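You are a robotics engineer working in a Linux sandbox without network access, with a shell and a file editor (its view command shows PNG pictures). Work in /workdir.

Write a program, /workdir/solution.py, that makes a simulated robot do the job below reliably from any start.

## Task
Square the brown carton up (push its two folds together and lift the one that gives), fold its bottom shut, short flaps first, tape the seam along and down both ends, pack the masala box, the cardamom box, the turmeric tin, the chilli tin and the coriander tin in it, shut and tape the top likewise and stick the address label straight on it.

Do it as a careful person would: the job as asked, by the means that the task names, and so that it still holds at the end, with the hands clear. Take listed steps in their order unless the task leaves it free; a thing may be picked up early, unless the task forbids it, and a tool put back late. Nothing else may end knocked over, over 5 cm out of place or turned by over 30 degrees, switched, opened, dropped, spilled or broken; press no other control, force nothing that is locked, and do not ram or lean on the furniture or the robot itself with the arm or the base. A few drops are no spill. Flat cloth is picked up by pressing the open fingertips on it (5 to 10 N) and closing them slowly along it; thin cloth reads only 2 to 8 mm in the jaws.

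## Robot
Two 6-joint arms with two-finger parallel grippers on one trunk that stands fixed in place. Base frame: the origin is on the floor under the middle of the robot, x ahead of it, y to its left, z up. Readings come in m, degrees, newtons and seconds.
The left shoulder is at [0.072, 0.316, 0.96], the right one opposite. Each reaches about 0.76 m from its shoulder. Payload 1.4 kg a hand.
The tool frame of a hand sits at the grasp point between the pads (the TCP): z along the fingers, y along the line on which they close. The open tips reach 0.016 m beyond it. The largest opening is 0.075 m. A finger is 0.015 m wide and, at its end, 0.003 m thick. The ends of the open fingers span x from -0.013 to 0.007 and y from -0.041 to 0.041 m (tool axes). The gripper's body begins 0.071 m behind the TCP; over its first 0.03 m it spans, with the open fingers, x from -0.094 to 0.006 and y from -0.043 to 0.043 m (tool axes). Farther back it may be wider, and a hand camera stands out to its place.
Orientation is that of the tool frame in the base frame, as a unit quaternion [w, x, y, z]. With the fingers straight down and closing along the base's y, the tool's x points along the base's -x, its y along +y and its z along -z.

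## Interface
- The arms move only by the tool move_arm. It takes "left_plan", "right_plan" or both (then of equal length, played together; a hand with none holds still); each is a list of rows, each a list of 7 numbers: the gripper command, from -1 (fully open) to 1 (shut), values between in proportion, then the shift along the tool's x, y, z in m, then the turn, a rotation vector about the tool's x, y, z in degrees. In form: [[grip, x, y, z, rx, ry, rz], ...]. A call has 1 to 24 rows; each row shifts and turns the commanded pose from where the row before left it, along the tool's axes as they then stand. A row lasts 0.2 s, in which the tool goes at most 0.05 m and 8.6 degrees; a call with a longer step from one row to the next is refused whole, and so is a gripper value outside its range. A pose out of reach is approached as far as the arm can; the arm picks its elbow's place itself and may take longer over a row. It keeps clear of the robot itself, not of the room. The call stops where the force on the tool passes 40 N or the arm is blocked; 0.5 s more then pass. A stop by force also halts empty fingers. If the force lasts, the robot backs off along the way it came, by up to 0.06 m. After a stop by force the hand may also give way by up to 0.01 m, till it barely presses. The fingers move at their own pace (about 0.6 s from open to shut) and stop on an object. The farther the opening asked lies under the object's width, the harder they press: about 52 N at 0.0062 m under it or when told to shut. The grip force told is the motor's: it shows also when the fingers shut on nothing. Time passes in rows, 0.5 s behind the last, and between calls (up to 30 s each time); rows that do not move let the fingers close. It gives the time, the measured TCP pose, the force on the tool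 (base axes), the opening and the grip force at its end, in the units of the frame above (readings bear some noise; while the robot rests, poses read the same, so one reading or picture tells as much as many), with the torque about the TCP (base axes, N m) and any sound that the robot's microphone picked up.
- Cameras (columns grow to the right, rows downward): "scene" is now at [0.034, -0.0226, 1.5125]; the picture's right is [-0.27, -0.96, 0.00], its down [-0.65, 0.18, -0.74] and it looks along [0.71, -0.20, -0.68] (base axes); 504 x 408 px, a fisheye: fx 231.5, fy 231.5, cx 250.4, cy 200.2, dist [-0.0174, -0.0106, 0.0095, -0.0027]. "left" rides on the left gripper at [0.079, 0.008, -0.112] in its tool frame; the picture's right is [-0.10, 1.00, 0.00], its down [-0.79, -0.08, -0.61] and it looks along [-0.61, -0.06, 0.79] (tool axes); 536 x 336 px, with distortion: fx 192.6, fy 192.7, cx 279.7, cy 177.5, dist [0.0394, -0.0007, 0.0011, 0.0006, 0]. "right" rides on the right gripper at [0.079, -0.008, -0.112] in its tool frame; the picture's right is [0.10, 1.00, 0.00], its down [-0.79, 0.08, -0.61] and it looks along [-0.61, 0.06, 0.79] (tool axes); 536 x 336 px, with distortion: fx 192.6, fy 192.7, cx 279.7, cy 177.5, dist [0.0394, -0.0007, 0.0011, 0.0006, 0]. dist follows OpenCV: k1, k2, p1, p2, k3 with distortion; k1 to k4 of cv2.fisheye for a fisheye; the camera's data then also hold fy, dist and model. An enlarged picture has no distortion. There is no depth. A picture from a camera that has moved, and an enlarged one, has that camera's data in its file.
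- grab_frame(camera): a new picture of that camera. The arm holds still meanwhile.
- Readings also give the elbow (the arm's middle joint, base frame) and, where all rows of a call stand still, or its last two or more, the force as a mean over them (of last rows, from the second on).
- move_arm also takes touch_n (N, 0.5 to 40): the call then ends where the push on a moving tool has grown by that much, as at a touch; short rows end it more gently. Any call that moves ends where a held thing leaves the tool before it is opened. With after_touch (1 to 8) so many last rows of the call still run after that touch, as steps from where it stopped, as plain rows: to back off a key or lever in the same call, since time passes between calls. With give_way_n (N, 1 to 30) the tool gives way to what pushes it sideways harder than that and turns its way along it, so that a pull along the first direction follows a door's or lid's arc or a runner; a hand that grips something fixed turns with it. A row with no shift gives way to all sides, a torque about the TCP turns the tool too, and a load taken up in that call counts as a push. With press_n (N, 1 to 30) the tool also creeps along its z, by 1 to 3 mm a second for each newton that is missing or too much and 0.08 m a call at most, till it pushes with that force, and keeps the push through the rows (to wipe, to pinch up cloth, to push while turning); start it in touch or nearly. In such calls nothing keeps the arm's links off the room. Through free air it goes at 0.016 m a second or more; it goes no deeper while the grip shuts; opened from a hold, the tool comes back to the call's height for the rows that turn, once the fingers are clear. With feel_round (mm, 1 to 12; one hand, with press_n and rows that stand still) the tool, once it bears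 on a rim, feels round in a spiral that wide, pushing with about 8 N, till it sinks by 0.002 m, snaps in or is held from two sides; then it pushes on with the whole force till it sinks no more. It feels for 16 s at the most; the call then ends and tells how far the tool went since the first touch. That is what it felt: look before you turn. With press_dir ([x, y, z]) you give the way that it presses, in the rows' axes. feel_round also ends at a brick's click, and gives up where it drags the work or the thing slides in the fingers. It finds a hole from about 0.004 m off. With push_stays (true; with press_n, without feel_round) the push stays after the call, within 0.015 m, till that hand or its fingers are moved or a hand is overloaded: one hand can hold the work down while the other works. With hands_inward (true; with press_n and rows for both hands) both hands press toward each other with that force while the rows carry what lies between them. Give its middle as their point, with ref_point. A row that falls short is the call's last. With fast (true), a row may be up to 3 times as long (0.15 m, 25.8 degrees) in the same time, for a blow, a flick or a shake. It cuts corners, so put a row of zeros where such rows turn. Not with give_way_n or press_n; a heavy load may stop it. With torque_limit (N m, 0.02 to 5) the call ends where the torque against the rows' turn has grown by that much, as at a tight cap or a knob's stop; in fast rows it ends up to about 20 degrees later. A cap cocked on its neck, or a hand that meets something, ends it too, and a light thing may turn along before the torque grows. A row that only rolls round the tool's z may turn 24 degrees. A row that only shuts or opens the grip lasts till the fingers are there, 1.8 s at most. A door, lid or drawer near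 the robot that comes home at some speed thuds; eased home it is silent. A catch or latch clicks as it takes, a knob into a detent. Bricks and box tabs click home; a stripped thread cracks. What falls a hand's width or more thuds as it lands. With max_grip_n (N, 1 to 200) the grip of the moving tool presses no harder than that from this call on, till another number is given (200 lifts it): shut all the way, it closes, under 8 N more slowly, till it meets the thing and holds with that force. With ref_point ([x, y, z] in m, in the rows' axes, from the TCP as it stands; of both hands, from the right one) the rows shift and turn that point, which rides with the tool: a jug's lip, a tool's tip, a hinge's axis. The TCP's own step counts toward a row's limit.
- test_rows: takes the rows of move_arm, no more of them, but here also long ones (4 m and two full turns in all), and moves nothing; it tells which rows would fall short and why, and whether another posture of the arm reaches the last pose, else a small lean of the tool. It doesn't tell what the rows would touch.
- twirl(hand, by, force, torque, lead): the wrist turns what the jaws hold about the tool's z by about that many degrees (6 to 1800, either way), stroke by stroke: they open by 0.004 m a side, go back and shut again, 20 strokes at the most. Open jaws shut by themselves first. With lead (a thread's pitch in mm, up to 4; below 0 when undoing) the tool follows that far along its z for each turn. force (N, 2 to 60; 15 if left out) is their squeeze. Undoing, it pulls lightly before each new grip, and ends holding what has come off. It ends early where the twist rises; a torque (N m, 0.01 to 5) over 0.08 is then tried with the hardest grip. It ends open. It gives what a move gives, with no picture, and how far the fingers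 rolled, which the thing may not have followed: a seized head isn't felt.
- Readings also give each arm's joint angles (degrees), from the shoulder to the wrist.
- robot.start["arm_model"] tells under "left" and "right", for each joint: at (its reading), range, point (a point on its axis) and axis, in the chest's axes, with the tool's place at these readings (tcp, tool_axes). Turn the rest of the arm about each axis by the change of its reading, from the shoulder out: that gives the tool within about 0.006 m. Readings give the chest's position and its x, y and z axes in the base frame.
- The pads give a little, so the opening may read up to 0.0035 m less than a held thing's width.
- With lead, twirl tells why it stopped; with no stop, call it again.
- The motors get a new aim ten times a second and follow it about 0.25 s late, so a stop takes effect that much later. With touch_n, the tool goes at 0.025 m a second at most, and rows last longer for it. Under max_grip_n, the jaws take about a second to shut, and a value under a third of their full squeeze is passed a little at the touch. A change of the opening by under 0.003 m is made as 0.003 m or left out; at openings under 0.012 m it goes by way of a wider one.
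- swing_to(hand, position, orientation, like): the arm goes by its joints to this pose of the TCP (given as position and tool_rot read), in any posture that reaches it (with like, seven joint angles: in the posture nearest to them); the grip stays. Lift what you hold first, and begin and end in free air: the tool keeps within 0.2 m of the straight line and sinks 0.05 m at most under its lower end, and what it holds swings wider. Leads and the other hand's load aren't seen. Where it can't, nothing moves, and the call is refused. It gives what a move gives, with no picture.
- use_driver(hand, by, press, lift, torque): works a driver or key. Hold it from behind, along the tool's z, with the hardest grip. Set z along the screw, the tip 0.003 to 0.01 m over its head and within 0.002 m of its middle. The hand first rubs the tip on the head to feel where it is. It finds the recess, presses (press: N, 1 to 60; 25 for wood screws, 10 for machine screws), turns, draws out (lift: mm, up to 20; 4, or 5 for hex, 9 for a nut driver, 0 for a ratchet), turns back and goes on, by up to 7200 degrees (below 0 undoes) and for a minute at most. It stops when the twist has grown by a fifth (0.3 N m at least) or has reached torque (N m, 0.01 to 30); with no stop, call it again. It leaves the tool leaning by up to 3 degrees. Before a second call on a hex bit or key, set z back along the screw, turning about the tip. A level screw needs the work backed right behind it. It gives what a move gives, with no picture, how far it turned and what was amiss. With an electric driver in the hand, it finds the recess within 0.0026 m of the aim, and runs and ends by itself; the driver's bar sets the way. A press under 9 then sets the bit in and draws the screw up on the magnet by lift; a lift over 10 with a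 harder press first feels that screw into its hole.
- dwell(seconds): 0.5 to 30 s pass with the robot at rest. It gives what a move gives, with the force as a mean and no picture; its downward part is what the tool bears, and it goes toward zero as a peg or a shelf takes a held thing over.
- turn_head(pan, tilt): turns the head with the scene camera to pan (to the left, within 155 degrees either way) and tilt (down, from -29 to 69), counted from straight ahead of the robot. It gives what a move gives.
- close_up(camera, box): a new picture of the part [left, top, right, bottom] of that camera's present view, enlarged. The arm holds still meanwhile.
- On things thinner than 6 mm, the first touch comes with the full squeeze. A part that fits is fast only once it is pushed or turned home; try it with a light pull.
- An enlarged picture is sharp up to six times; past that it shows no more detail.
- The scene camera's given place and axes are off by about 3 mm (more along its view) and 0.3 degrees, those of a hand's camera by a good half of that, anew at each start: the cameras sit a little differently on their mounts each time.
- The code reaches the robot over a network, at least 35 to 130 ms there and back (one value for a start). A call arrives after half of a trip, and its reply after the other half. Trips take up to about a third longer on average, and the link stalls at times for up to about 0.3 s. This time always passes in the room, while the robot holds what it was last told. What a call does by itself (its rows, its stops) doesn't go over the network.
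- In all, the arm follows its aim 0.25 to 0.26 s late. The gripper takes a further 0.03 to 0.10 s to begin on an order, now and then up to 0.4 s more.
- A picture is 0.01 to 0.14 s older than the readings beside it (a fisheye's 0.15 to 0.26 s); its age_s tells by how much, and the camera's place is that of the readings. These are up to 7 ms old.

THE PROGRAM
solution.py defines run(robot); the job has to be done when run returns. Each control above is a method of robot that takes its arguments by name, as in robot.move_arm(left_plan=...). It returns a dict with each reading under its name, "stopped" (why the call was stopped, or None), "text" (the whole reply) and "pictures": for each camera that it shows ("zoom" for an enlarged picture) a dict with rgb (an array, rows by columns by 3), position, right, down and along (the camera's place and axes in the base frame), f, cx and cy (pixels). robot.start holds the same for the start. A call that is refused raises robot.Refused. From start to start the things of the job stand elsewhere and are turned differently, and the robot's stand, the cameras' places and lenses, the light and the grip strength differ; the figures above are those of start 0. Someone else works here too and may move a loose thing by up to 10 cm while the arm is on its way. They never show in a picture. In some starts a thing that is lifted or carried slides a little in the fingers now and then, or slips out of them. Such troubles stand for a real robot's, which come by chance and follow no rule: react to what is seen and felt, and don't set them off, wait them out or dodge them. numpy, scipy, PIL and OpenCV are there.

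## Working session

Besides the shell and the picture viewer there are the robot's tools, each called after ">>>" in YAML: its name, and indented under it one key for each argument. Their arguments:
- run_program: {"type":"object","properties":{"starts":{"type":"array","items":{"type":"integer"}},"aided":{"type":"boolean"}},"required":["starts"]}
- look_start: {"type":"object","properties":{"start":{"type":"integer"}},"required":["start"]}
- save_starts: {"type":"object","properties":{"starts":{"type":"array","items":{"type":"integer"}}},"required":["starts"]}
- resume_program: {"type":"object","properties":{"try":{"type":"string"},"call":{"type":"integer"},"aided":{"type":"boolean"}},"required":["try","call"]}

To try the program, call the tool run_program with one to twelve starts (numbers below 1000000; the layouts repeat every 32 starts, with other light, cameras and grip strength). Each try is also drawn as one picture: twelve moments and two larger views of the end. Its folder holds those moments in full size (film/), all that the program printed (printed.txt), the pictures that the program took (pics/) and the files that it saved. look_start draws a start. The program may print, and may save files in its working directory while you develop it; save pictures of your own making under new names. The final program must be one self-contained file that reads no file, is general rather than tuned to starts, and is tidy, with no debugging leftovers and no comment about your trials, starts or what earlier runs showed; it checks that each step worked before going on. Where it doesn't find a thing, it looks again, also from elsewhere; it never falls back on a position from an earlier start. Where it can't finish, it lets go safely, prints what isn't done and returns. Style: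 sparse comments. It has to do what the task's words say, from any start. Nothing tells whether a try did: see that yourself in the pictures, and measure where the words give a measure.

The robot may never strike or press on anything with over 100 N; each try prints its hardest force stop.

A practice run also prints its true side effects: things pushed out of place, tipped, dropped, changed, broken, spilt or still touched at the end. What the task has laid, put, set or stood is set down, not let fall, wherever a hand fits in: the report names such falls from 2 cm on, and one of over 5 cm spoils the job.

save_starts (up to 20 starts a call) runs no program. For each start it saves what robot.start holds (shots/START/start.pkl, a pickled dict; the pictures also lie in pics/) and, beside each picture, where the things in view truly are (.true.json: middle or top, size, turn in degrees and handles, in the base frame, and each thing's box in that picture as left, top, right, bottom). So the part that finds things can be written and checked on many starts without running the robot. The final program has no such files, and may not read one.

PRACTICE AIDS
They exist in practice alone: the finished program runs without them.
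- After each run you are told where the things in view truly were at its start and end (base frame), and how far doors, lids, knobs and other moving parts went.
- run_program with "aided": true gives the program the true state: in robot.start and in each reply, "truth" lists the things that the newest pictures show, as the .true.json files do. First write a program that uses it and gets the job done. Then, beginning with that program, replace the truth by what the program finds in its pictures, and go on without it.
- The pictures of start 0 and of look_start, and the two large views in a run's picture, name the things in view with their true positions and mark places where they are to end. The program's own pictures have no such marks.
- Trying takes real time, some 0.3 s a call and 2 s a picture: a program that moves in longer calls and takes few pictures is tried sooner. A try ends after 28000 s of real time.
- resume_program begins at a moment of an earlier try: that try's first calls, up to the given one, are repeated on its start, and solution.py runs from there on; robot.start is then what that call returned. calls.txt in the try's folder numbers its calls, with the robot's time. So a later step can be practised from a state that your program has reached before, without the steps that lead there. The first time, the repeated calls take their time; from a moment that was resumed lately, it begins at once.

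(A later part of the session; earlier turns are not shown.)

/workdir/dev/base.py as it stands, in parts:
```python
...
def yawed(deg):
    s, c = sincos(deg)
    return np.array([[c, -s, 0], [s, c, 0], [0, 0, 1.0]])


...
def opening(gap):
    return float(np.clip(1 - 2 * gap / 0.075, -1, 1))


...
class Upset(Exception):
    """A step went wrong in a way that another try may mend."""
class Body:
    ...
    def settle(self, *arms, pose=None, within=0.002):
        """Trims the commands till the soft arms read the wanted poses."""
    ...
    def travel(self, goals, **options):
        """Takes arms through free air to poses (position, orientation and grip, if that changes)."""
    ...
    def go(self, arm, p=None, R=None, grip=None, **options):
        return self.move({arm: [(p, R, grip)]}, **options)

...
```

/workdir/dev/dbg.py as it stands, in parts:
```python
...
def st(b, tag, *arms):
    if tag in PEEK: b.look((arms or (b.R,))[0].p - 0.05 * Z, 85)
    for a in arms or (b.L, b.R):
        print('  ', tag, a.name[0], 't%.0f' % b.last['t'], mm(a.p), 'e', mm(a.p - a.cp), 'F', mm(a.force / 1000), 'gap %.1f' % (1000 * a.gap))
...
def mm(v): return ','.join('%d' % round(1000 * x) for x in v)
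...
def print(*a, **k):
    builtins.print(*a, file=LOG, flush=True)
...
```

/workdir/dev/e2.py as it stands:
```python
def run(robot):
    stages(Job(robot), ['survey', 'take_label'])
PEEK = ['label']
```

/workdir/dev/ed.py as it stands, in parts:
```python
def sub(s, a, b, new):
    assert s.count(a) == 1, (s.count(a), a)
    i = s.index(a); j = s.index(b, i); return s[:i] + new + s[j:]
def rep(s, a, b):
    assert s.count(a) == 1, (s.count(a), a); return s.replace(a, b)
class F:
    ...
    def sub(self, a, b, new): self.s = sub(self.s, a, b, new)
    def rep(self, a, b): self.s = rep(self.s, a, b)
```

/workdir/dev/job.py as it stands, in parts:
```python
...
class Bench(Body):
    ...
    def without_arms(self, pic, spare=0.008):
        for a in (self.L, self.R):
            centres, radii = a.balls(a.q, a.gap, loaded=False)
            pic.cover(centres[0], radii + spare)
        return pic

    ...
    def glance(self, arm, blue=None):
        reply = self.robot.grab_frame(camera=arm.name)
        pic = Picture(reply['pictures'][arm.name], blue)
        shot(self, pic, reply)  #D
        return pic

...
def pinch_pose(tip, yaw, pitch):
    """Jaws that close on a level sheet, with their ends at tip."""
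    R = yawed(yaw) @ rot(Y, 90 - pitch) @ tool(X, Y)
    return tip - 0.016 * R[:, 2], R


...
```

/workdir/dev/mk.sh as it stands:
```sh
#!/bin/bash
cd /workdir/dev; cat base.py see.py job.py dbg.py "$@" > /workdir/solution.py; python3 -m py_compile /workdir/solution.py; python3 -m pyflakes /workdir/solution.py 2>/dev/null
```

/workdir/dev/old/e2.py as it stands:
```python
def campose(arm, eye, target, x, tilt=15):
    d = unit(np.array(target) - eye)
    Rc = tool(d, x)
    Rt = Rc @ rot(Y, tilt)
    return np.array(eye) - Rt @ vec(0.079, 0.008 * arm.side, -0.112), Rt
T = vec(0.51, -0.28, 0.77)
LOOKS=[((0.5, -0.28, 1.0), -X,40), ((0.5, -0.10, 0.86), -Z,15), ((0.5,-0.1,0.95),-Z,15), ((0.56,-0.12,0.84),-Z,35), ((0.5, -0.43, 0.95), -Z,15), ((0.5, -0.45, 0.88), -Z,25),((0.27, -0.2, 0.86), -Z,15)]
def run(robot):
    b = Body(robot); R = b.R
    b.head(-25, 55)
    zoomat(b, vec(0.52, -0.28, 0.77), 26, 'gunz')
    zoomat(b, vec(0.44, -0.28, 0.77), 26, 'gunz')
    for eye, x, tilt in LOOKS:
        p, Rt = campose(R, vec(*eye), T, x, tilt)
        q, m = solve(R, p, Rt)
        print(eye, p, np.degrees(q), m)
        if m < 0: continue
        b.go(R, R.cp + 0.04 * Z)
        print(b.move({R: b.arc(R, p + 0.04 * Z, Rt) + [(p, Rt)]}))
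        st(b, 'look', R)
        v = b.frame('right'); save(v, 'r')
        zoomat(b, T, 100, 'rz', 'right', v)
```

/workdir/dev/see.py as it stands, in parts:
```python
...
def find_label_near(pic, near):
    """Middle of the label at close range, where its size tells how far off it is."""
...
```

```bash
cd /workdir/dev; sed -n 961,1426p job.py
```

```text
        hands = {a: self.pinch_way(a, [tip(a, 0, 0.02), tip(a, 0.5), tip(a, 1, 0.03)], -out(a, 0.5)) for a in (self.L, self.R)}

        def pinch(s, off=0.0, force=0.0):
            return {a: fingertip(a, tip(a, s, off), R, -force * out(a, s)) for a, R in hands.items()}

        self.travel(pinch(0, 0.035))
        self.settle(self.L, self.R, within=0.004)
        self.play(pinch(0, 0, squeeze), step=0.012)
        st(self, 'pinch'), tr(self, 'brown carton')  #D
        self.play(*(pinch(s, 0, squeeze) for s in np.linspace(0, 1, 6)[1:]), step=0.012, rest=1)
        st(self, 'steered'), tr(self, 'brown carton')  #D
        self.play(pinch(1, 0.035), step=0.018)
        self.note_box(vec(*(now + by), 0, *self.flaps), rim)

    def place_box(self, goal, within, degrees):
        for _ in range(6):
            if self.box_at(goal, within, degrees):
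                return
            flaps = self.flaps
            self.attempt(self.steer_box, np.array(goal), self.box_at(goal, within, 90))
            self.see_box(self.box.c[2], flaps, (*self.box.c[:2], goal[2]), 90)
        if not self.box_at(goal, 1.6 * within, 1.6 * degrees):
            raise Failed('the carton could not be slid into its place')

    def clamp(self, centre, yaw, roll, force=0.0, off=0.0):
        """The open left fingertips and the shut right ones on the long walls, rolled with the carton."""
        n = yawed(yaw - 90) @ X
        left, right = (centre + s * (WIDTH / 2 + 0.0015 + off) * n for s in (1, -1))
        Rl, Rr = tool(rot(n, roll - 82) @ -Z - n, -n), tool(rot(n, roll - 58) @ -Z + n, n) @ rot(Z, -90)
        return {self.L: (*self.L.loaded(left - Rl @ (0.005, 0, 0.016), Rl, (-force * n, left)), opening(0.055)),
                self.R: (*self.R.loaded(right - Rr @ (0, 0, 0.017), Rr, (force * n, right)), 1)}

    def roll_over(self):
        """Takes the carton between the hands and lays it on its far end, the open side toward the robot."""
        self.place_box((BENCH[0] + 0.01, BENCH[1], 154), 0.03, 13)
        box, yaw = self.box, 168
        ahead, n = -yawed(yaw) @ X, yawed(yaw - 90) @ X
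        middle, foot = box.at(h=0.001 - HEIGHT / 2), vec(max(0.325, self.edge + 0.025), 0.035, TABLE)

        def rolled(angle):
            return foot + rot(n, angle) @ ((FLAP + HEIGHT / 2) * Z - (LENGTH / 2 + 0.002) * ahead)

        self.travel(self.clamp(middle, box.yaw, 0, 0, 0.04))
        self.play(self.clamp(middle, box.yaw, 0, 0, 0.02), step=0.02)
        self.settle(self.L, self.R)
        self.play(self.clamp(middle, box.yaw, 0, 11), step=0.006, turn=2, rest=1)
        st(self, 'clamp'), tr(self, 'brown carton'), print('slack', (self.L.tip - self.R.tip) @ box.n - WIDTH)  #D
        way = [(lifted(middle + (rolled(70) - middle) * s, middle[2] + h), box.yaw + (yaw - box.yaw) * s, 70 * s)
               for s, h in ((0, 0.048), (0.25, 0.07), (0.5, 0.083), (0.75, 0.083), (1, 0.06))]
        self.play(*(self.clamp(*w, 13) for w in way), step=0.012, turn=4)
        st(self, 'aloft'), tr(self, 'brown carton')  #D
        self.play(*(self.clamp(rolled(a), yaw, a, 13) for a in (70, 80, 90)), step=0.012, turn=4)
        self.play(*(self.clamp(rolled(90), yaw, 85, 0, off) for off in (0.025, 0.045)), step=0.012)
        self.note_upended(vec(*(foot + (FLAP + HEIGHT) / 2 * ahead)[:2], yaw - 180))
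        print('lying', self.lying)  #D
        st(self, 'rolled'), tr(self, 'now', 'brown carton')  #D

    def note_upended(self, pose):
        self.lying, self.blocks['carton'] = pose, [slab(pose, (FLAP + HEIGHT, WIDTH + 0.005, LENGTH + 0.005))]

    def stand_upright(self):
        goal = Box(*BENCH, RIM)
        edge = lifted(self.lying, TABLE + LENGTH + 0.002) - yawed(self.lying[2]) @ X * (FLAP + HEIGHT) / 2
        self.stand_up(edge, self.lying[2], goal.at(-LENGTH / 2, 0, FLAP + 0.02))
        self.set_down(goal.at(-LENGTH / 2, 0, FLAP), heading(-goal.t))

    def posture(self, pic):
        """The outline is much the same in all three postures; the top is taped, plain or open."""
        pic.ignore(self.whole, self.drawings)
        shut, lying = find_box(pic, vec(*BENCH), UPSIDE_RIM, (90, 90, 90, 90), 90), find_upended(pic, vec(self.edge + 0.14, 0.02, -12))
        if shut is not None and np.median(tape_along(pic, shut, UPSIDE_RIM)) > 0.12:
            self.note_box(shut, UPSIDE_RIM)
            return 'upside down'
        if lying is not None and evenly_lit(pic, placed([CORNERS * (0.15, 0.12, 0)], lying, TABLE + LENGTH)):
            self.note_upended(lying)
            return 'on end'
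        if (upright := find_box(pic, vec(*BENCH), RIM, (0, 0, 0, 0), 90)) is not None:
            self.note_box(upright, RIM)
            return 'upright'

    def turn_over(self):
        posture = 'upside down'
        for _ in range(8):
            self.attempt(self.stand_upright if posture == 'on end' else self.roll_over)
            posture = self.search('the carton', WIDE_LOOKS, self.posture)
            print('POSTURE', posture)  #D
            if posture == 'upright':
                return
        raise Failed('the carton could not be turned over')

    def spread(self, short, angle):
        """Bends a pair of flaps outward."""
        arms = (self.L, self.R)
        self.reach_flaps(arms, short, 22, -1)
        self.sweep(arms, short, 22, angle, -1, 1)
        st(self, 'spread'), tr(self, 'now', 'brown carton')  #D
        self.sweep(arms, short, angle, -10, -1)
        self.rise(*arms)
        self.blocks['carton'] = self.box.block(0.07, 0.11)

    def spread_flaps(self):
        self.true_tube((0, 0, 0, 0))
        for short in (False, True):
            self.on_box(self.spread, short, -88)
        self.on_box(self.rest)
        self.see_box(RIM, (-45, -45, -45, -45))


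STRIP = np.array([(x, y, z) for x, y in ((0.079, 0.0439), (0.1517, -0.0428), (0.1545, -0.0505), (0.151, -0.059)) for z in (0.005, 0.053)])
WALL, OVER, TAIL = LENGTH / 2 + 0.014, 0.012, -0.04


class Taper(Folder):
    """Steers the gun's roller in the seam's plane: s along the seam, h over the top, with the handle leant ahead."""

    def gun_pose(self, s, h, lean, along=0.0, onto=0.0):
        box, (sin, cos) = self.box, sincos(lean)
        G = np.column_stack([-Z * cos - box.t * sin, Z * sin - box.t * cos, -box.n])
        r = box.at(*(self.shift + (s, 0.0008 * abs(along), h)))
        return self.R.loaded(r + G @ (self.grip[0] - ROLLER), G @ self.grip[1], (along * box.t - onto * Z, r), (5 * Z, r - G @ (0.12, -0.05, 0)))

    def roll(self, *way, step=0.01):
        self.move({self.R: [self.gun_pose(*w) for w in way]}, step=step, turn=4, rest=1, strict=False)
        at = self.box.local(self.on_gun(ROLLER)) - self.shift
        if way[-1][3:4] != (-1.5,) or 'snap' in self.heard: print('roll', mm(way[-1][:2]), *way[-1][2:], 'at', mm(at), 'F', mm(self.box.local(self.box.c + self.R.force) / 1000), gunerr(self), self.last.get('heard', ''))  #D
        self.R.trim = self.R.trim - 0.5 * at[1] * self.box.n
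        return at

    def hover(self, s, h, lean):
        at = self.roll((s, h, lean), step=0.015)
        self.R.trim = self.R.trim - (at[0] - s) * self.box.t - 0.6 * (at[2] - h) * Z

    def sight_roller(self):
        """The arm bends, so the roller is not where its readings put it. A touch on the table and a look tell where it is."""
        R, box = self.R, self.box
        self.shift = vec(0, -0.16, TABLE + OVER - box.c[2])
        self.travel({R: self.gun_pose(-0.06, 0.04, 0)})
        self.check_grip()
        self.roll((-0.06, 0.025, 0))
        self.move({R: [self.gun_pose(-0.06, -0.035, 0)]}, step=0.004, touch_n=7, strict=False)
        high = np.clip(TABLE + OVER - self.on_gun(ROLLER)[2] - 0.002, -0.02, 0.02)
        print('touch', mm([high]), gunerr(self))  #D
        self.roll((-0.06, 0.04, 0))
        read, strip = self.on_gun(ROLLER), self.on_gun(STRIP)
        pic = self.look(read + 0.04 * Z, 60).ignore(self.whole, self.drawings)
        pic.free *= pic.mask([read + CORNERS * 0.085]) > pic.mask(box_shape((*box.c[:2], box.yaw, 0, *self.flaps), box.c[2]))
        tape = 2 * np.clip(pic.card(), 0, 1) - 1
        off = pic.fit(tape, lambda x: [strip + x], [(a, b, high) for a in (-0.015, 0, 0.015) for b in (-0.015, 0, 0.015)], (0.004, 0.004, 0), 3)
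        print('sight', mm(box.local(box.c + off)), round(pic.share(tape, [strip + off]), 2), gunerr(self))  #D
        if pic.share(tape, [strip + off]) < 0.2 or np.linalg.norm(off) > 0.045:
            raise Upset('the roller is not to be seen')
        self.shift = -box.local(box.c + off)

    def check_grip(self):
        if self.gun_slid():
            raise Upset('the tape gun has slid in the fingers')

    def pin(self, at, R, gap, force, above):
        L, p = self.L, at - 0.014 * R[:, 2]
        self.travel({L: (p + above * Z, R, opening(gap))})
        self.settle(L)
        push = 0.3 * force
        for _ in range(4):
            self.move({L: [L.loaded(p, R, (-push * Z, p))]}, step=0.01, rest=2)
            if L.force[2] > force - 3:
                break
            push += min(0.8 * (force - L.force[2]), 8)
        st(self, 'pin', L)  #D

    def unpin(self, aside):
        self.go(self.L, self.L.p + 0.055 * Z + aside, self.L.R, step=0.015)

    def is_shut(self):
        self.see_box(self.box.c[2], (90, 90, 90, 90))
        raised = flaps_raised(self.picture, (*self.box.c[:2], self.box.yaw), self.box.c[2])
        print('raised', np.round(raised, 2))  #D
        return max(raised) < 0.3

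    def hold_shut(self):
        """The open left hand presses both long flaps down."""
        for aside in (0, -0.009, 0.009):
            self.pin(self.box.at(0.06, aside, 0.006), tool(-Z - 0.6 * self.box.t, self.box.t), 0.075, 24, 0.08)
            shut = self.is_shut()
            if not self.box_at(BENCH, 0.04, 13):
                raise Upset('the carton has slid away')
            if shut:
                return
            self.unpin(0.03 * Z)
        raise Upset('the long flaps cannot be held down')

    def start_tape(self):
        """Rolls up the far end and over its edge. The tape rips off its roll if it has taken."""
        self.travel({self.R: self.gun_pose(-0.15, 0.02, 0)})
        self.check_grip()
        for aside in (0, 0.011, -0.022):
            self.shift[1] += aside
            self.roll((-0.15, 0.02, 0), (-0.15, -0.028, 0), step=0.015)
            self.hover(-0.15, TAIL, 0)
            self.heard = []
            self.roll((-WALL, TAIL, 0, 9, -1))
            wall = self.roll((-WALL, -0.028, 0, 9, -1))[0]
            self.roll((-WALL, -0.014, 0, 9, -2), (-WALL, -0.008, 0, 1, -1))
            self.roll((-WALL, 0.022, 5, 0, -1))
            if 'rip' in self.heard:
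                self.shift[0] += np.clip(wall + WALL - 0.011, -0.01, 0.02)
                self.heard = []
                return self.land_roller()
        raise Upset('the tape does not take')

    def land_roller(self):
        """Sets the roller on the top right at its edge: the tape tears if the roller skips much of it."""
        self.hover(-0.11, 0.024, 12)
        for s in (-0.101, -0.09, -0.079):
            self.roll((s, 0.022, 12))
            if (high := self.roll((s, OVER, 12, 1, 7))[2] - OVER) > -0.007:
                self.shift[2] += high
                return
            self.roll((-WALL, 0.024, 12))
        raise Upset('the roller does not find the top')

    def press_on(self, s, lean):
        at = self.roll((s, OVER, lean, 1, 7))
        if at[0] < s - 0.04 or abs(at[1]) > 0.025:
            raise Upset('the roller has left the seam')
        return at

    def end_tape(self):
        """Rolls on till the roller drops over the near edge, then down that end, and tips the gun back till its blade cuts."""
        self.shift[2] += self.press_on(0.065, 54)[2] - OVER
        top = self.press_on(0.08, 54)[2]
        for s in np.arange(0.089, 0.16, 0.009):
            if (at := self.press_on(s, 54))[2] < top - 0.0045:
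                break
        self.shift[0] += 0.7 * (at[0] - WALL)
        h = -0.016
        at = self.roll((WALL, h, 54, -7, 1))
        whole = 'snap' not in self.heard
        for _ in range(4):
            if at[2] > TAIL + 0.007:
                h += max(TAIL + 0.003 - at[2], -0.016)
                at = self.roll((WALL, h, 54, -7, 1))
        self.heard = []
        for lean in range(54, 13, -5):
            self.roll((WALL, h, lean, -1.5))
            if 'snap' in self.heard:
                break
        self.tape_ran = whole and 'snap' in self.heard
        self.roll((0.145, TAIL, lean), (0.145, 0.05, 10), step=0.015)

    def lay_tape(self):
        self.tape_ran = False
        self.place_box(BENCH, 0.025, 8)
        self.bring_gun(self.park)
        self.take_gun(TAPE_GRIP)
        self.sight_roller()
        self.hold_shut()
        box = self.box
        self.start_tape()
        self.press_on(-0.05, 15)
        self.unpin(0.02 * box.t)
        self.pin(box.at(0, 0.06, 0.004), tool(-Z - 1.4 * box.n - 0.55 * box.t, -Z), 0.04, 20, 0.03)
        self.press_on(0.02, 34)
        self.end_tape()
        self.unpin(0.03 * box.n)
        self.rest(self.L)
        self.lay_gun(self.park)

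    def taped(self):
        shut = self.is_shut()
        box, pic = self.box, self.picture
        richer = tape_along(pic, (*box.c[:2], box.yaw), box.c[2])
        tail, *sides = [pic.share(pic.sat - pic.hue / 60, [box.at(LENGTH / 2, w, -0.034) + CORNERS * (0, 0.016, 0.012) @ yawed(-box.yaw)]) for w in (0, -0.052, 0.052)]
        print('taped', np.round(richer, 2), round(tail - np.mean(sides), 2))  #D
        return shut and self.tape_ran and min(richer) > max(0.08, 0.45 * np.median(richer)) and tail - np.mean(sides) > 0.06

    def tape_seam(self):
        self.until(self.taped, 'the seam is not taped', self.lay_tape, tries=4)


PACKET_SLOTS = ((-0.057, -0.033, 22), (-0.057, 0.033, 22))
TIN_SLOTS = ((0.074, -0.033, 3), (0.074, 0.033, 3), (0.019, 0, 15))


class Packer(Taper):
    def free_slot(self, name):
        """Place along and across the carton, and pitch of the hand, with room for the thing and the fingers."""
        size = GOODS[name][0]
        slots = np.array([(s + a, w + b, pitch, 0.01 * k + np.hypot(a, b)) for k, (s, w, pitch) in enumerate(TIN_SLOTS if size is TIN else PACKET_SLOTS)
                          for a in np.arange(-0.006, 0.031, 0.003) * -np.sign(s - 0.03) for b in np.arange(-0.036, 0.037, 0.003)])
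        slots = slots[(np.abs(slots[:, 0]) < 0.105 - size[0] / 2) & (np.abs(slots[:, 1]) < 0.0365)]
        outline = np.vstack([(RING if size is TIN else CORNERS) * size, [(-0.008, k * (size[1] / 2 + 0.004), 0) for k in (-1, 0, 1)]])
        points = self.box.c + (slots[:, None, :2] + outline[:, :2]) @ np.array([self.box.t, self.box.n])
        points[..., 2] = TABLE + 0.018
        room = np.min([np.ones(len(slots))] + [outside(points, *k).min(1) for blocks in self.inside.values() for k in blocks], axis=0)
        k = np.argmin(slots[:, 3] + 12 * np.maximum(0.004 - room, 0))
        print('slot', name, mm(slots[k, :2]), mm([room[k]]))  #D
        return (*slots[k, :2], int(slots[k, 2]))

    def sight_held(self, name, hang):
        """Where the held thing truly is against the hand's reading, along and across the carton."""
        L, box = self.L, self.box
        seen = find_held(self.look(L.p, 50), name, vec(*L.p[:2], box.yaw), L.p[2] - hang)
        if seen is None:
            raise Upset(f'the {name} is not to be seen in the hand')
        s, w, _ = np.clip(box.local(seen) - box.local(L.p), -0.02, 0.02)
        self.across.append(w)
        print('held', mm((s, w)), thing(self, name) and mm(box.local(np.array(thing(self, name)['centre'])) - box.local(L.p)))  #D
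        return s, np.median(self.across)

    def pack_one(self, name):
        L, box = self.L, self.box
        s, w, pitch = self.free_slot(name)
        self.see_goods(name)
        pitches = sorted(range(0, pitch + 11, 4), key=lambda a: abs(a - pitch))
        if (way := self.grasp(name, pitches)) is None:
            self.set_aside(name, [BENCH_ZONE])
            if (way := self.grasp(name, pitches)) is None:
                raise Failed(f'the {name} cannot be taken upright')
        self.pick(name, way)
        R = rot(box.t, -250 * w) @ yawed(box.yaw + 180) @ rot(Y, -pitch) @ down()
        hang = GRASP_Z - TABLE + 0.00025 * pitch
        spot = lifted(box.at(s, w), TABLE + 0.011 + hang)
        inward = lifted(box.c - spot, 0) * 0.25
        over = spot + inward + 0.165 * Z
        self.travel({L: (over, L.leant(over, R, 8))})
        self.go(L, spot + inward + 0.11 * Z, R, step=0.02)
        self.settle(L)
        along, across = self.sight_held(name, hang)
        spot, R = spot - along * box.t - across * box.n, rot(box.t, 220 * across) @ R
        self.move({L: [(spot + inward + 0.055 * Z, R), (spot + 0.045 * Z,)]}, step=0.015)
        self.put(spot, L.gap + 0.012)
        intrue(self, name, s, w)  #D
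        self.move({L: [(spot + 0.045 * Z,), (spot + inward + 0.11 * Z,), (over, L.leant(over, R, 8))]}, step=0.025)

    def packed(self, name):
        self.see_box(RIM, self.flaps)
        for other in {name, *self.inside}:
            if (pose := find_packed(self.picture, other, (*self.box.c[:2], self.box.yaw), RIM)) is not None:
                self.inside[other] = goods_blocks(other, pose)
        return name in self.inside

    def pack(self):
        self.across, self.inside = [], {}
        for name in GOODS:
            self.until(partial(self.packed, name), f'the {name} is not in the carton', self.pack_one, name)
            del self.goods[name]
            self.blocks.pop(name, None)


ASIDE = -0.028


def pinch_pose(tip, yaw, pitch):
    """Jaws that close on a level sheet, with their ends at tip."""
    R = yawed(yaw) @ rot(Y, 90 - pitch) @ tool(X, Y)
    return tip - 0.016 * R[:, 2], R


class Job(Packer):
    def return_gun(self):
        self.bring_gun(self.gun_home)

    def turn_box(self):
        self.place_box((*BENCH[:2], 208), 0.03, 7)

    def take_label(self):
        self.persist(self.peel_label, review=lambda: len(self.R.load))

    def peel_label(self):
        R = self.R
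        self.see_tools()
        ahead, middle = yawed(self.label[2]) @ X, lifted(self.label, LABEL_Z)
        p, Q = pinch_pose(middle + 0.002 * Z - 0.046 * ahead, self.label[2], 45)
        self.travel({R: (p - 0.05 * Q[:, 2], Q, opening(0.04))})
        self.settle(R)
        seen = find_label_near(self.glance(R), self.label)
        print('label hover', seen is not None and mm((seen - middle) @ yawed(self.label[2])))  #D
        if seen is None or np.linalg.norm(seen - middle) > 0.025:
            raise Upset('the label has been moved')
        p = p + 0.6 * (seen - middle)
        st(self, 'hover', R)  #D
        self.go(R, p, step=0.01)
        st(self, 'near', R)  #D
        self.settle(R)
        st(self, 'settled', R), self.glance(R)  #D
        self.go(R, grip=1, max_grip_n=7)
        st(self, 'soft', R), self.glance(R)  #D
        self.go(R, grip=1, max_grip_n=200)
        st(self, 'label', R)  #D
        if not 0.0008 < R.gap < 0.008:
            raise Upset('the label was missed')
        R.load = np.array([[x, 0, z, 0.015] for x in (-0.025, 0.025) for z in (0.03, 0.06, 0.1)])
        self.go(R, p + 0.1 * Z - 0.05 * ahead, step=0.012)

    def label_hold(self, ahead, h):
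        return pinch_pose(self.box.at(-ahead, ASIDE, h), self.box.yaw - 180, 58)

    def aim_label(self):
        """Steers the hanging label over its place, by sight."""
        R, box = self.R, self.box
        p, Q = self.label_hold(-0.02, 0.092)
        self.travel({R: (p, Q)})
        self.settle(R)
        edge = p + 0.005 * Q[:, 2]
        for _ in range(4):
            pic = self.look(box.at(0, ASIDE, 0.05), 45)
            pic.free[:] = 1
            seen = find_held_label(pic, edge, box.yaw - 180)
            tr(self, 'address label')  #D
            if seen is None:
                raise Upset('the label is not in the hand')
            off, turned = lifted(seen - edge, 0), seen[2] - box.yaw + 180
            if np.linalg.norm(off) < 0.004 and abs(turned) < 1.5:
                return
            R.trim, R.twist = R.trim - off, yawed(-turned) @ R.twist
            self.go(R, rest=1)

    def dab(self, at, force, gap=0.0):
        """The left fingertips press on the top."""
        Q = tool(-Z - 0.6 * self.box.n, self.box.n)
        return (*fingertip(self.L, at, Q, -force * Z)[:2], opening(gap))

    def press_label(self, s, w):
        over = self.dab(self.box.at(s, w, 0.045), 0, 0.03)
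        self.travel({self.L: over})
        self.settle(self.L)
        self.move({self.L: [self.dab(self.box.at(s, w, 0.002), 8, 0.03)]}, step=0.008, rest=1)
        st(self, 'dab', self.L)  #D
        return over

    def lay_label(self):
        """The free end lands first and the left hand presses it on; then the right hand lets go."""
        L, R, box = self.L, self.R, self.box
        self.aim_label()
        for way in ((-0.02, 0.075), (-0.021, 0.062), (-0.03, 0.048), (-0.039, 0.035), (-0.044, 0.024)):
            self.move({R: [self.label_hold(*way)]}, step=0.008, rest=1)
        over = self.press_label(-0.028, ASIDE)
        R.let_go()
        self.go(R, R.cp + 0.006 * Z, grip=opening(0.015))
        self.go(R, R.cp + 0.04 * box.t, step=0.006)
        self.go(R, R.cp + 0.03 * box.t + 0.05 * Z)
        self.rest(R)
        self.move({L: [over]}, step=0.015)

    def see_label(self):
        self.rest()
        self.see_box(RIM, (90, 90, 90, 90))
        pose, fits = find_stuck_label(self.picture, vec(*self.box.at(0, ASIDE)[:2], self.box.yaw), RIM + 0.003)
        s, w, _ = self.box.local(pose)
        print('label', mm((s, w)), round(wrap(pose[2] - self.box.yaw, 180), 1), round(fits, 2)), tr(self, 'address label', 'brown carton')  #D
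        if fits < 0.6:
            raise Failed('the label is not on the carton')
        return s, w, wrap(pose[2] - self.box.yaw, 180)

    def stick_label(self):
        self.persist(self.lay_label, review=lambda: not len(self.R.load))
        s, w, _ = self.see_label()
        self.persist(lambda: [self.move({self.L: [self.press_label(s + d, w)]}, step=0.015) for d in (0.038, 0, -0.038)])
        if abs(self.see_label()[2]) > 8:
            raise Failed('the label is askew')

    def give_up(self):
        for last in (self.back_off, *(partial(self.set_down_here, a) for a in (self.L, self.R) if len(a.load)), self.rest):
            with suppress(Failed, Upset, self.robot.Refused):
                last()
```

```bash
cd /workdir/dev; cat dbg.py; cat /workdir/sm; cat /workdir/lg1
```

```text
# ---- development helpers ----
from PIL import Image
import pickle, time, glob, copy, sys
np.set_printoptions(precision=4, suppress=True, linewidth=200)
NPIC = [0]
def shot(b, v, reply=None):
    NPIC[0] += 1
    f = sys._getframe(2); names = []
    while f and len(names) < 1:
        if f.f_code.co_name not in ('search', 'find', '<lambda>', 'look', 'glance'): names.append(f.f_code.co_name)
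        f = f.f_back
    name = 'p%03d_%s' % (NPIC[0], names[0])
    Image.fromarray(v.rgb).save(name + '.png')
    if reply and reply.get('truth'): b.last['truth'] = reply['truth']
    d = {k: getattr(v, k) for k in ('o', 'R', 'K', 'fisheye', 'dist', 'blue')}
    d.update(truth=reply and reply.get('truth'), q=(b.L.q, b.R.q), gap=(b.L.gap, b.R.gap), free=np.packbits(v.free > 0))
    pickle.dump(d, open(name + '.pkl', 'wb'))
PEEK = ()
def st(b, tag, *arms):
    if tag in PEEK: b.look((arms or (b.R,))[0].p - 0.05 * Z, 85)
    for a in arms or (b.L, b.R):
        print('  ', tag, a.name[0], 't%.0f' % b.last['t'], mm(a.p), 'e', mm(a.p - a.cp), 'F', mm(a.force / 1000), 'gap %.1f' % (1000 * a.gap))
def tr(b, *keys):
    out = []
    for t in b.last.get('truth') or []:
        n = t['name'].replace('brown carton ', '')
        if 'now' in t and 'now' in keys and not (abs(t['now']) < 2.5 or 'wall' in n and abs(t['now'] - 90) < 3.5): out.append('%s=%.0f' % (''.join(w[0] for w in n.split()), t['now']))
        elif t['name'] in keys: out.append('%s %s/%.0f/%s' % (n, mm(t.get('centre', t.get('top'))), t.get('yaw'), t.get('tilt')))
    if out: print('   T:', ' '.join(sorted(out)))
def thing(b, name):
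    for t in b.last.get('truth') or []:
        if t['name'] == name: return t
def err(b, name, pose):
    t = thing(b, name if name not in ('flat', 'tube', 'box') else 'brown carton'); more = ''
    if not t: return print('seen', name, np.round(pose, 3)) if 'gun' not in name else None
    c, yaw = np.array(t['centre']), t['yaw']
    if name in ('flat', 'tube'):
        yaw += 90; c = c - 0.075 * yawed(yaw) @ Y
        w = thing(b, 'brown carton left wall') or thing(b, 'brown carton right wall'); more = w and w['now']
    if name == 'address label': yaw += 90
    if name == 'box':
        d = min((s * 0.0765 * yawed(yaw - pose[3]) @ Y for s in (1, -1)), key=lambda d: np.linalg.norm((c + d)[:2] - pose[:2])); c = c + d; more = t['tilt']
    e = (1000 * (pose[:2] - c[:2])).round()
    if name not in ('box', 'tube', 'flat'):
        if np.abs(e).max() < 5.5 and ('tin' in name or abs(wrap(pose[2] - yaw, 180)) < 6): return
    print('seen', name, mm(pose[:2]), mm(pose[2:] / 1000), 'err', mm(e / 1000), round(wrap(pose[2] - yaw, 180), 1), more)
def truebox(b):
    t = thing(b, 'brown carton')
    if not t: return b.box
    c = np.array(t['centre']); k = min((t['yaw'], t['yaw'] + 180), key=lambda a: abs(wrap(a - b.box.yaw)))
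    n = yawed(k - 90) @ X
    c = min((c + s * 0.0765 * n for s in (1, -1)), key=lambda p: np.linalg.norm((p - b.box.c)[:2]))
    return Box(*c[:2], k, b.box.c[2])
def gunerr(b):
    g = thing(b, 'red tape gun')
    if not g: return ''
    c, h = np.array(g['centre']), np.array(g['handles'][0])
    ec, eh = c - b.on_gun(vec(0, 0, 0.029)), h - b.on_gun(vec(-0.0927, -0.0178, 0.029))
    e = ec + 1.5 * (ec - eh)
    return 'err ' + mm(b.box.local(b.box.c + e)) + ' true ' + mm(truebox(b).local(b.on_gun(ROLLER) + e))
def mm(v): return ','.join('%d' % round(1000 * x) for x in v)
def intrue(b, name, s, w):
    t = thing(b, name)
    if t: print('   inside', name, mm(truebox(b).local(np.array(t['centre'])) - (s, w, -0.077)), round(wrap(t['yaw'] - b.box.yaw, 180)), t.get('tilt'))
_take = Body.take
_KNOWN = ('stopped', 'text', 'truth', 'pictures', 'chest', 'head pan', '_position', '_tool_rot', '_contact_force', '_mean force', '_wrist_torque', '_finger_gap', '_gripper_force', '_joint angles', '_elbow', 'joints allow', 'stops so far')
def _logtake(self, r):
    for k in r:
        if k != 't' and not any(s in k for s in _KNOWN) and not (k == 'heard' and set(r[k].split(', ')) == {'rip'}): print('   [t=%s] %s: %s' % (r.get('t'), k, r[k]))
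    if r.get('stopped'): print('   [t=%s] STOP %s' % (r.get('t'), r['stopped'].split(';')[0].split('(the read')[0]))
    return _take(self, r)
Body.take = _logtake
_route = Body.route
def _logroute(self, arm, goal, gap, **k):
    way = _route(self, arm, goal, gap, **k)
    Q = np.vstack([np.linspace(a, b, 2 + int(np.abs(b - a).max() / 0.07)) for a, b in zip(way, way[1:])])
    r = self.room(arm, Q, gap)
    if r.min() < min(r[0], r[-1], 0.015) - 0.006 or r[-1] < -0.004: print('   TIGHT route', arm.name, r[[0, r.argmin(), -1]].round(3), sys._getframe(2).f_code.co_name)
    return way
Body.route = _logroute
class Counted:
    def __init__(self, robot): self.__dict__.update(real=robot, n=0)
    def __getattr__(self, k):
        v = getattr(self.real, k)
        if k in ('start', 'Refused'): return v
        def call(*a, **kw):
            self.n += 1
            return v(*a, **kw)
        return call
def _key(b): return np.r_[b.last['t'] * 0.002, b.L.p, b.R.p]
def mark(b, name):
    b.go(b.R)
    d = {k: v for k, v in b.__dict__.items() if k not in ('robot', 'L', 'R', 'last', 'whole', 'box', 'picture')}
    d['whole'] = {k: getattr(b.whole, k) for k in ('o', 'R', 'K', 'fisheye', 'dist', 'blue', 'rgb')}
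    if getattr(b, 'box', None): d['box'] = (*b.box.c[:2], b.box.yaw, b.box.c[2])
    arms = [{k: getattr(x, k) for k in ('cp', 'cR', 'sent', 'trim', 'twist', 'grip', 'load')} for x in (b.L, b.R)]
    pickle.dump((_key(b), name, d, arms, b.robot.n), open('mark_%03d_%s.pkl' % (b.robot.n, name), 'wb'))
    print('== %s @%d t=%.0f cpu=%.0f' % (name, b.robot.n, b.last['t'], time.process_time()))
def resume(b):
    b.robot = Counted(b.robot)
    if b.last['t'] < 0.5: return None
    best = min(((np.abs(m[0] - _key(b)).sum(), i, m) for i, m in enumerate(pickle.load(open(f, 'rb')) for f in sorted(glob.glob('/workdir/runs/*/mark_*.pkl'))[::-1][:500])), key=lambda k: (round(k[0], 3), k[1]))
    _, name, d, arms, b.robot.n = best[2]
    w = Picture.__new__(Picture); w.__dict__.update(d['whole']); d['whole'] = w
    if 'box' in d: d['box'] = Box(*d['box'])
    d['blocks']['trunk'] = b.blocks['trunk']
    x, low, high = d['card']; d['blocks']['card'] = [(vec(x, (low + high) / 2, TABLE) + rot(Y, 20) @ (0.06, 0, 0.15), rot(Y, 20), vec(0.12, high - low, 0.3))]
    if 'box' in d and d['box'].c[2] < 0.87: d['box'].c[2] = RIM
    b.__dict__.update(d)
    for x, s in zip((b.L, b.R), arms): x.__dict__.update(s)
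    print('resumed after', name, round(best[0], 4))
    if name in ('crease_flaps', 'shut_short', 'spread_flaps'):
        b.see_box(b.box.c[2], tuple(b.flaps)); b.true_tube(tuple(b.flaps))
    return name
import builtins
LOG = open('log.txt', 'w')
def print(*a, **k):
    builtins.print(*a, file=LOG, flush=True)
def stages(b, names, last=None):
    done = resume(b)
    for name in names[names.index(done) + 1 if done else 0:]:
        try: getattr(b, name.rstrip('0123456789'))()
        except (Failed, Upset) as e:
            builtins.print('FAILED', name, e); print('FAILED', name, e); b.look(vec(0.42, 0, 0.8), 110); tr(b, 'now', 'brown carton'); return
        mark(b, name)
        if name == last: return
#!/bin/bash
# usage: sm RUN : troubles of each try
for d in /workdir/runs/$1_*; do echo "## ${d##*/}"; grep "UPSET\|AGAIN\|TIGHT\|^==\|STOP\|FAILED\|POSTURE [uo][pn][s ]\|thud\|^fetch\|out of reach" $d/log.txt | grep -v "as much as was asked\|^ *\[t=[0-9.]*\] STOP.*held thing left" | sed 's/ t=[0-9]* cpu.*//; s/^== /=/; s/ @/@/; s/stopped in row//; s/the force on the tool passed its limit/force/; s/approached as far as the arm can//; s/(the readings.*//; s/; the commanded.*//; s/  */ /g' | cut -c1-125 | tr '\n' ';' | sed 's/=survey[^;]*;//'; echo; done
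#!/bin/bash
# usage: lg1 RUN START [from pattern] [lines]
sed -n "/${3:-.}/,\$p" /workdir/runs/$1_start$2/log.txt | sed 's/array//g; s/np.float64//g; s/brown carton /bc /g; s/=-0/=0/g; s/  */ /g; s/(the readings.*//' | cut -c1-170 | head -${4:-60}
```

```bash
cd /workdir/dev; cp job.py old/job_c12a.py; python3 - <<'EOF'
from ed import *
with F('job.py') as f:
    f.sub("        p, Q = pinch_pose(middle + 0.002 * Z - 0.046 * ahead", "        if not 0.0008 < R.gap < 0.008:\n            raise Upset('the label was missed')", '''        aim, Q = pinch_pose(middle - 0.002 * Z - 0.04 * ahead, self.label[2], 45)
        self.travel({R: (aim - 0.05 * Q[:, 2], Q, opening(0.045))})
        for back in (0.015, 0):
            self.settle(R)
            seen = find_label_near(self.glance(R), self.label)
            print('label hover', seen is not None and mm((seen - middle) @ yawed(self.label[2])))  #D
            if seen is None or np.linalg.norm(seen - middle) > 0.028:
                raise Upset('the label has been moved')
            p = aim + seen - middle
            self.go(R, p - back * Q[:, 2], step=0.01)
        self.settle(R)
        st(self, 'settled', R), self.glance(R)  #D
        self.go(R, grip=opening(0.014), max_grip_n=200)
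        st(self, 'soft', R), self.glance(R)  #D
        self.go(R, p + 0.009 * Z, grip=1, rest=3)
        st(self, 'label', R)  #D
''')
EOF
sed -n '/def peel_label/,/def label_hold/p' job.py; cat ed.py; ./mk.sh e2.py; cat t55.py
```

```text
    def peel_label(self):
        R = self.R
        self.see_tools()
        ahead, middle = yawed(self.label[2]) @ X, lifted(self.label, LABEL_Z)
        aim, Q = pinch_pose(middle - 0.002 * Z - 0.04 * ahead, self.label[2], 45)
        self.travel({R: (aim - 0.05 * Q[:, 2], Q, opening(0.045))})
        for back in (0.015, 0):
            self.settle(R)
            seen = find_label_near(self.glance(R), self.label)
            print('label hover', seen is not None and mm((seen - middle) @ yawed(self.label[2])))  #D
            if seen is None or np.linalg.norm(seen - middle) > 0.028:
                raise Upset('the label has been moved')
            p = aim + seen - middle
            self.go(R, p - back * Q[:, 2], step=0.01)
        self.settle(R)
        st(self, 'settled', R), self.glance(R)  #D
        self.go(R, grip=opening(0.014), max_grip_n=200)
        st(self, 'soft', R), self.glance(R)  #D
        self.go(R, p + 0.009 * Z, grip=1, rest=3)
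        st(self, 'label', R)  #D
        if not 0.0008 < R.gap < 0.008:
            raise Upset('the label was missed')
        R.load = np.array([[x, 0, z, 0.015] for x in (-0.025, 0.025) for z in (0.03, 0.06, 0.1)])
        self.go(R, p + 0.1 * Z - 0.05 * ahead, step=0.012)

    def label_hold(self, ahead, h):
def sub(s, a, b, new):
    assert s.count(a) == 1, (s.count(a), a)
    i = s.index(a); j = s.index(b, i); return s[:i] + new + s[j:]
def rep(s, a, b):
    assert s.count(a) == 1, (s.count(a), a); return s.replace(a, b)
class F:
    def __init__(self, name): self.name = name
    def __enter__(self): self.s = open(self.name).read(); return self
    def __exit__(self, t, *a):
        if t is None: open(self.name, 'w').write(self.s)
    def sub(self, a, b, new): self.s = sub(self.s, a, b, new)
    def rep(self, a, b): self.s = rep(self.s, a, b)
from t28 import *
import sys
b = job('/workdir/runs/098_start101/mark_183_crease_flaps.pkl'); ims = []
for f in sys.argv[1:]:
    pic = load(f[:-4]); d = pickle.load(open(f[:-4] + '.pkl', 'rb'))
    if d['gap'][1] < 0.03: continue
    t = [t for t in pic.truth if t['name'] == 'address label'][0]; near = vec(*t['centre'][:2], t['yaw'] + 90)
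    b.R.q, b.R.gap = d['q'][1], d['gap'][1]
    Rt = pic.R @ np.linalg.inv(np.column_stack([unit([0.10, 1, 0]), unit([-0.79, 0.08, -0.61]), unit([-0.61, 0.06, 0.79])])); p = pic.o - Rt @ (0.079, -0.008, -0.112)
    pic.cover(p + hand_spheres(b.R.gap)[:, :3] @ Rt.T, hand_spheres(b.R.gap)[:, 3] + 0.001)
    seen = find_label_near(pic, near)
    if seen is None: print(f[14:], None); continue
    edge = seen - 0.057 * yawed(near[2]) @ X
    tip = p + 0.016 * Rt[:, 2]
    print(f[14:], 'tip-edge (ahead, left, up)', ((tip - edge) * 1000).round(1), 'seen-true', ((seen - t['centre']) * 1000).round(1))
    im = pic.rgb.copy(); draw(im, pic, placed([CORNERS * LABEL], vec(*seen[:2], near[2]), seen[2])); ims.append(cv2.resize(im[60:220, 220:380], None, fx=2.5, fy=2.5))
Image.fromarray(np.hstack(ims[:4])).save('/tmp/m.png')
```

```bash
cd /workdir/dev; python3 - <<'EOF'
from ed import *
with F('job.py') as f:
    f.rep("find_label_near(self.glance(R), self.label)", "find_label_near(self.without_arms(self.glance(R), 0.001), self.label)")
EOF
./mk.sh e2.py; echo ok
```

```text
ok
```

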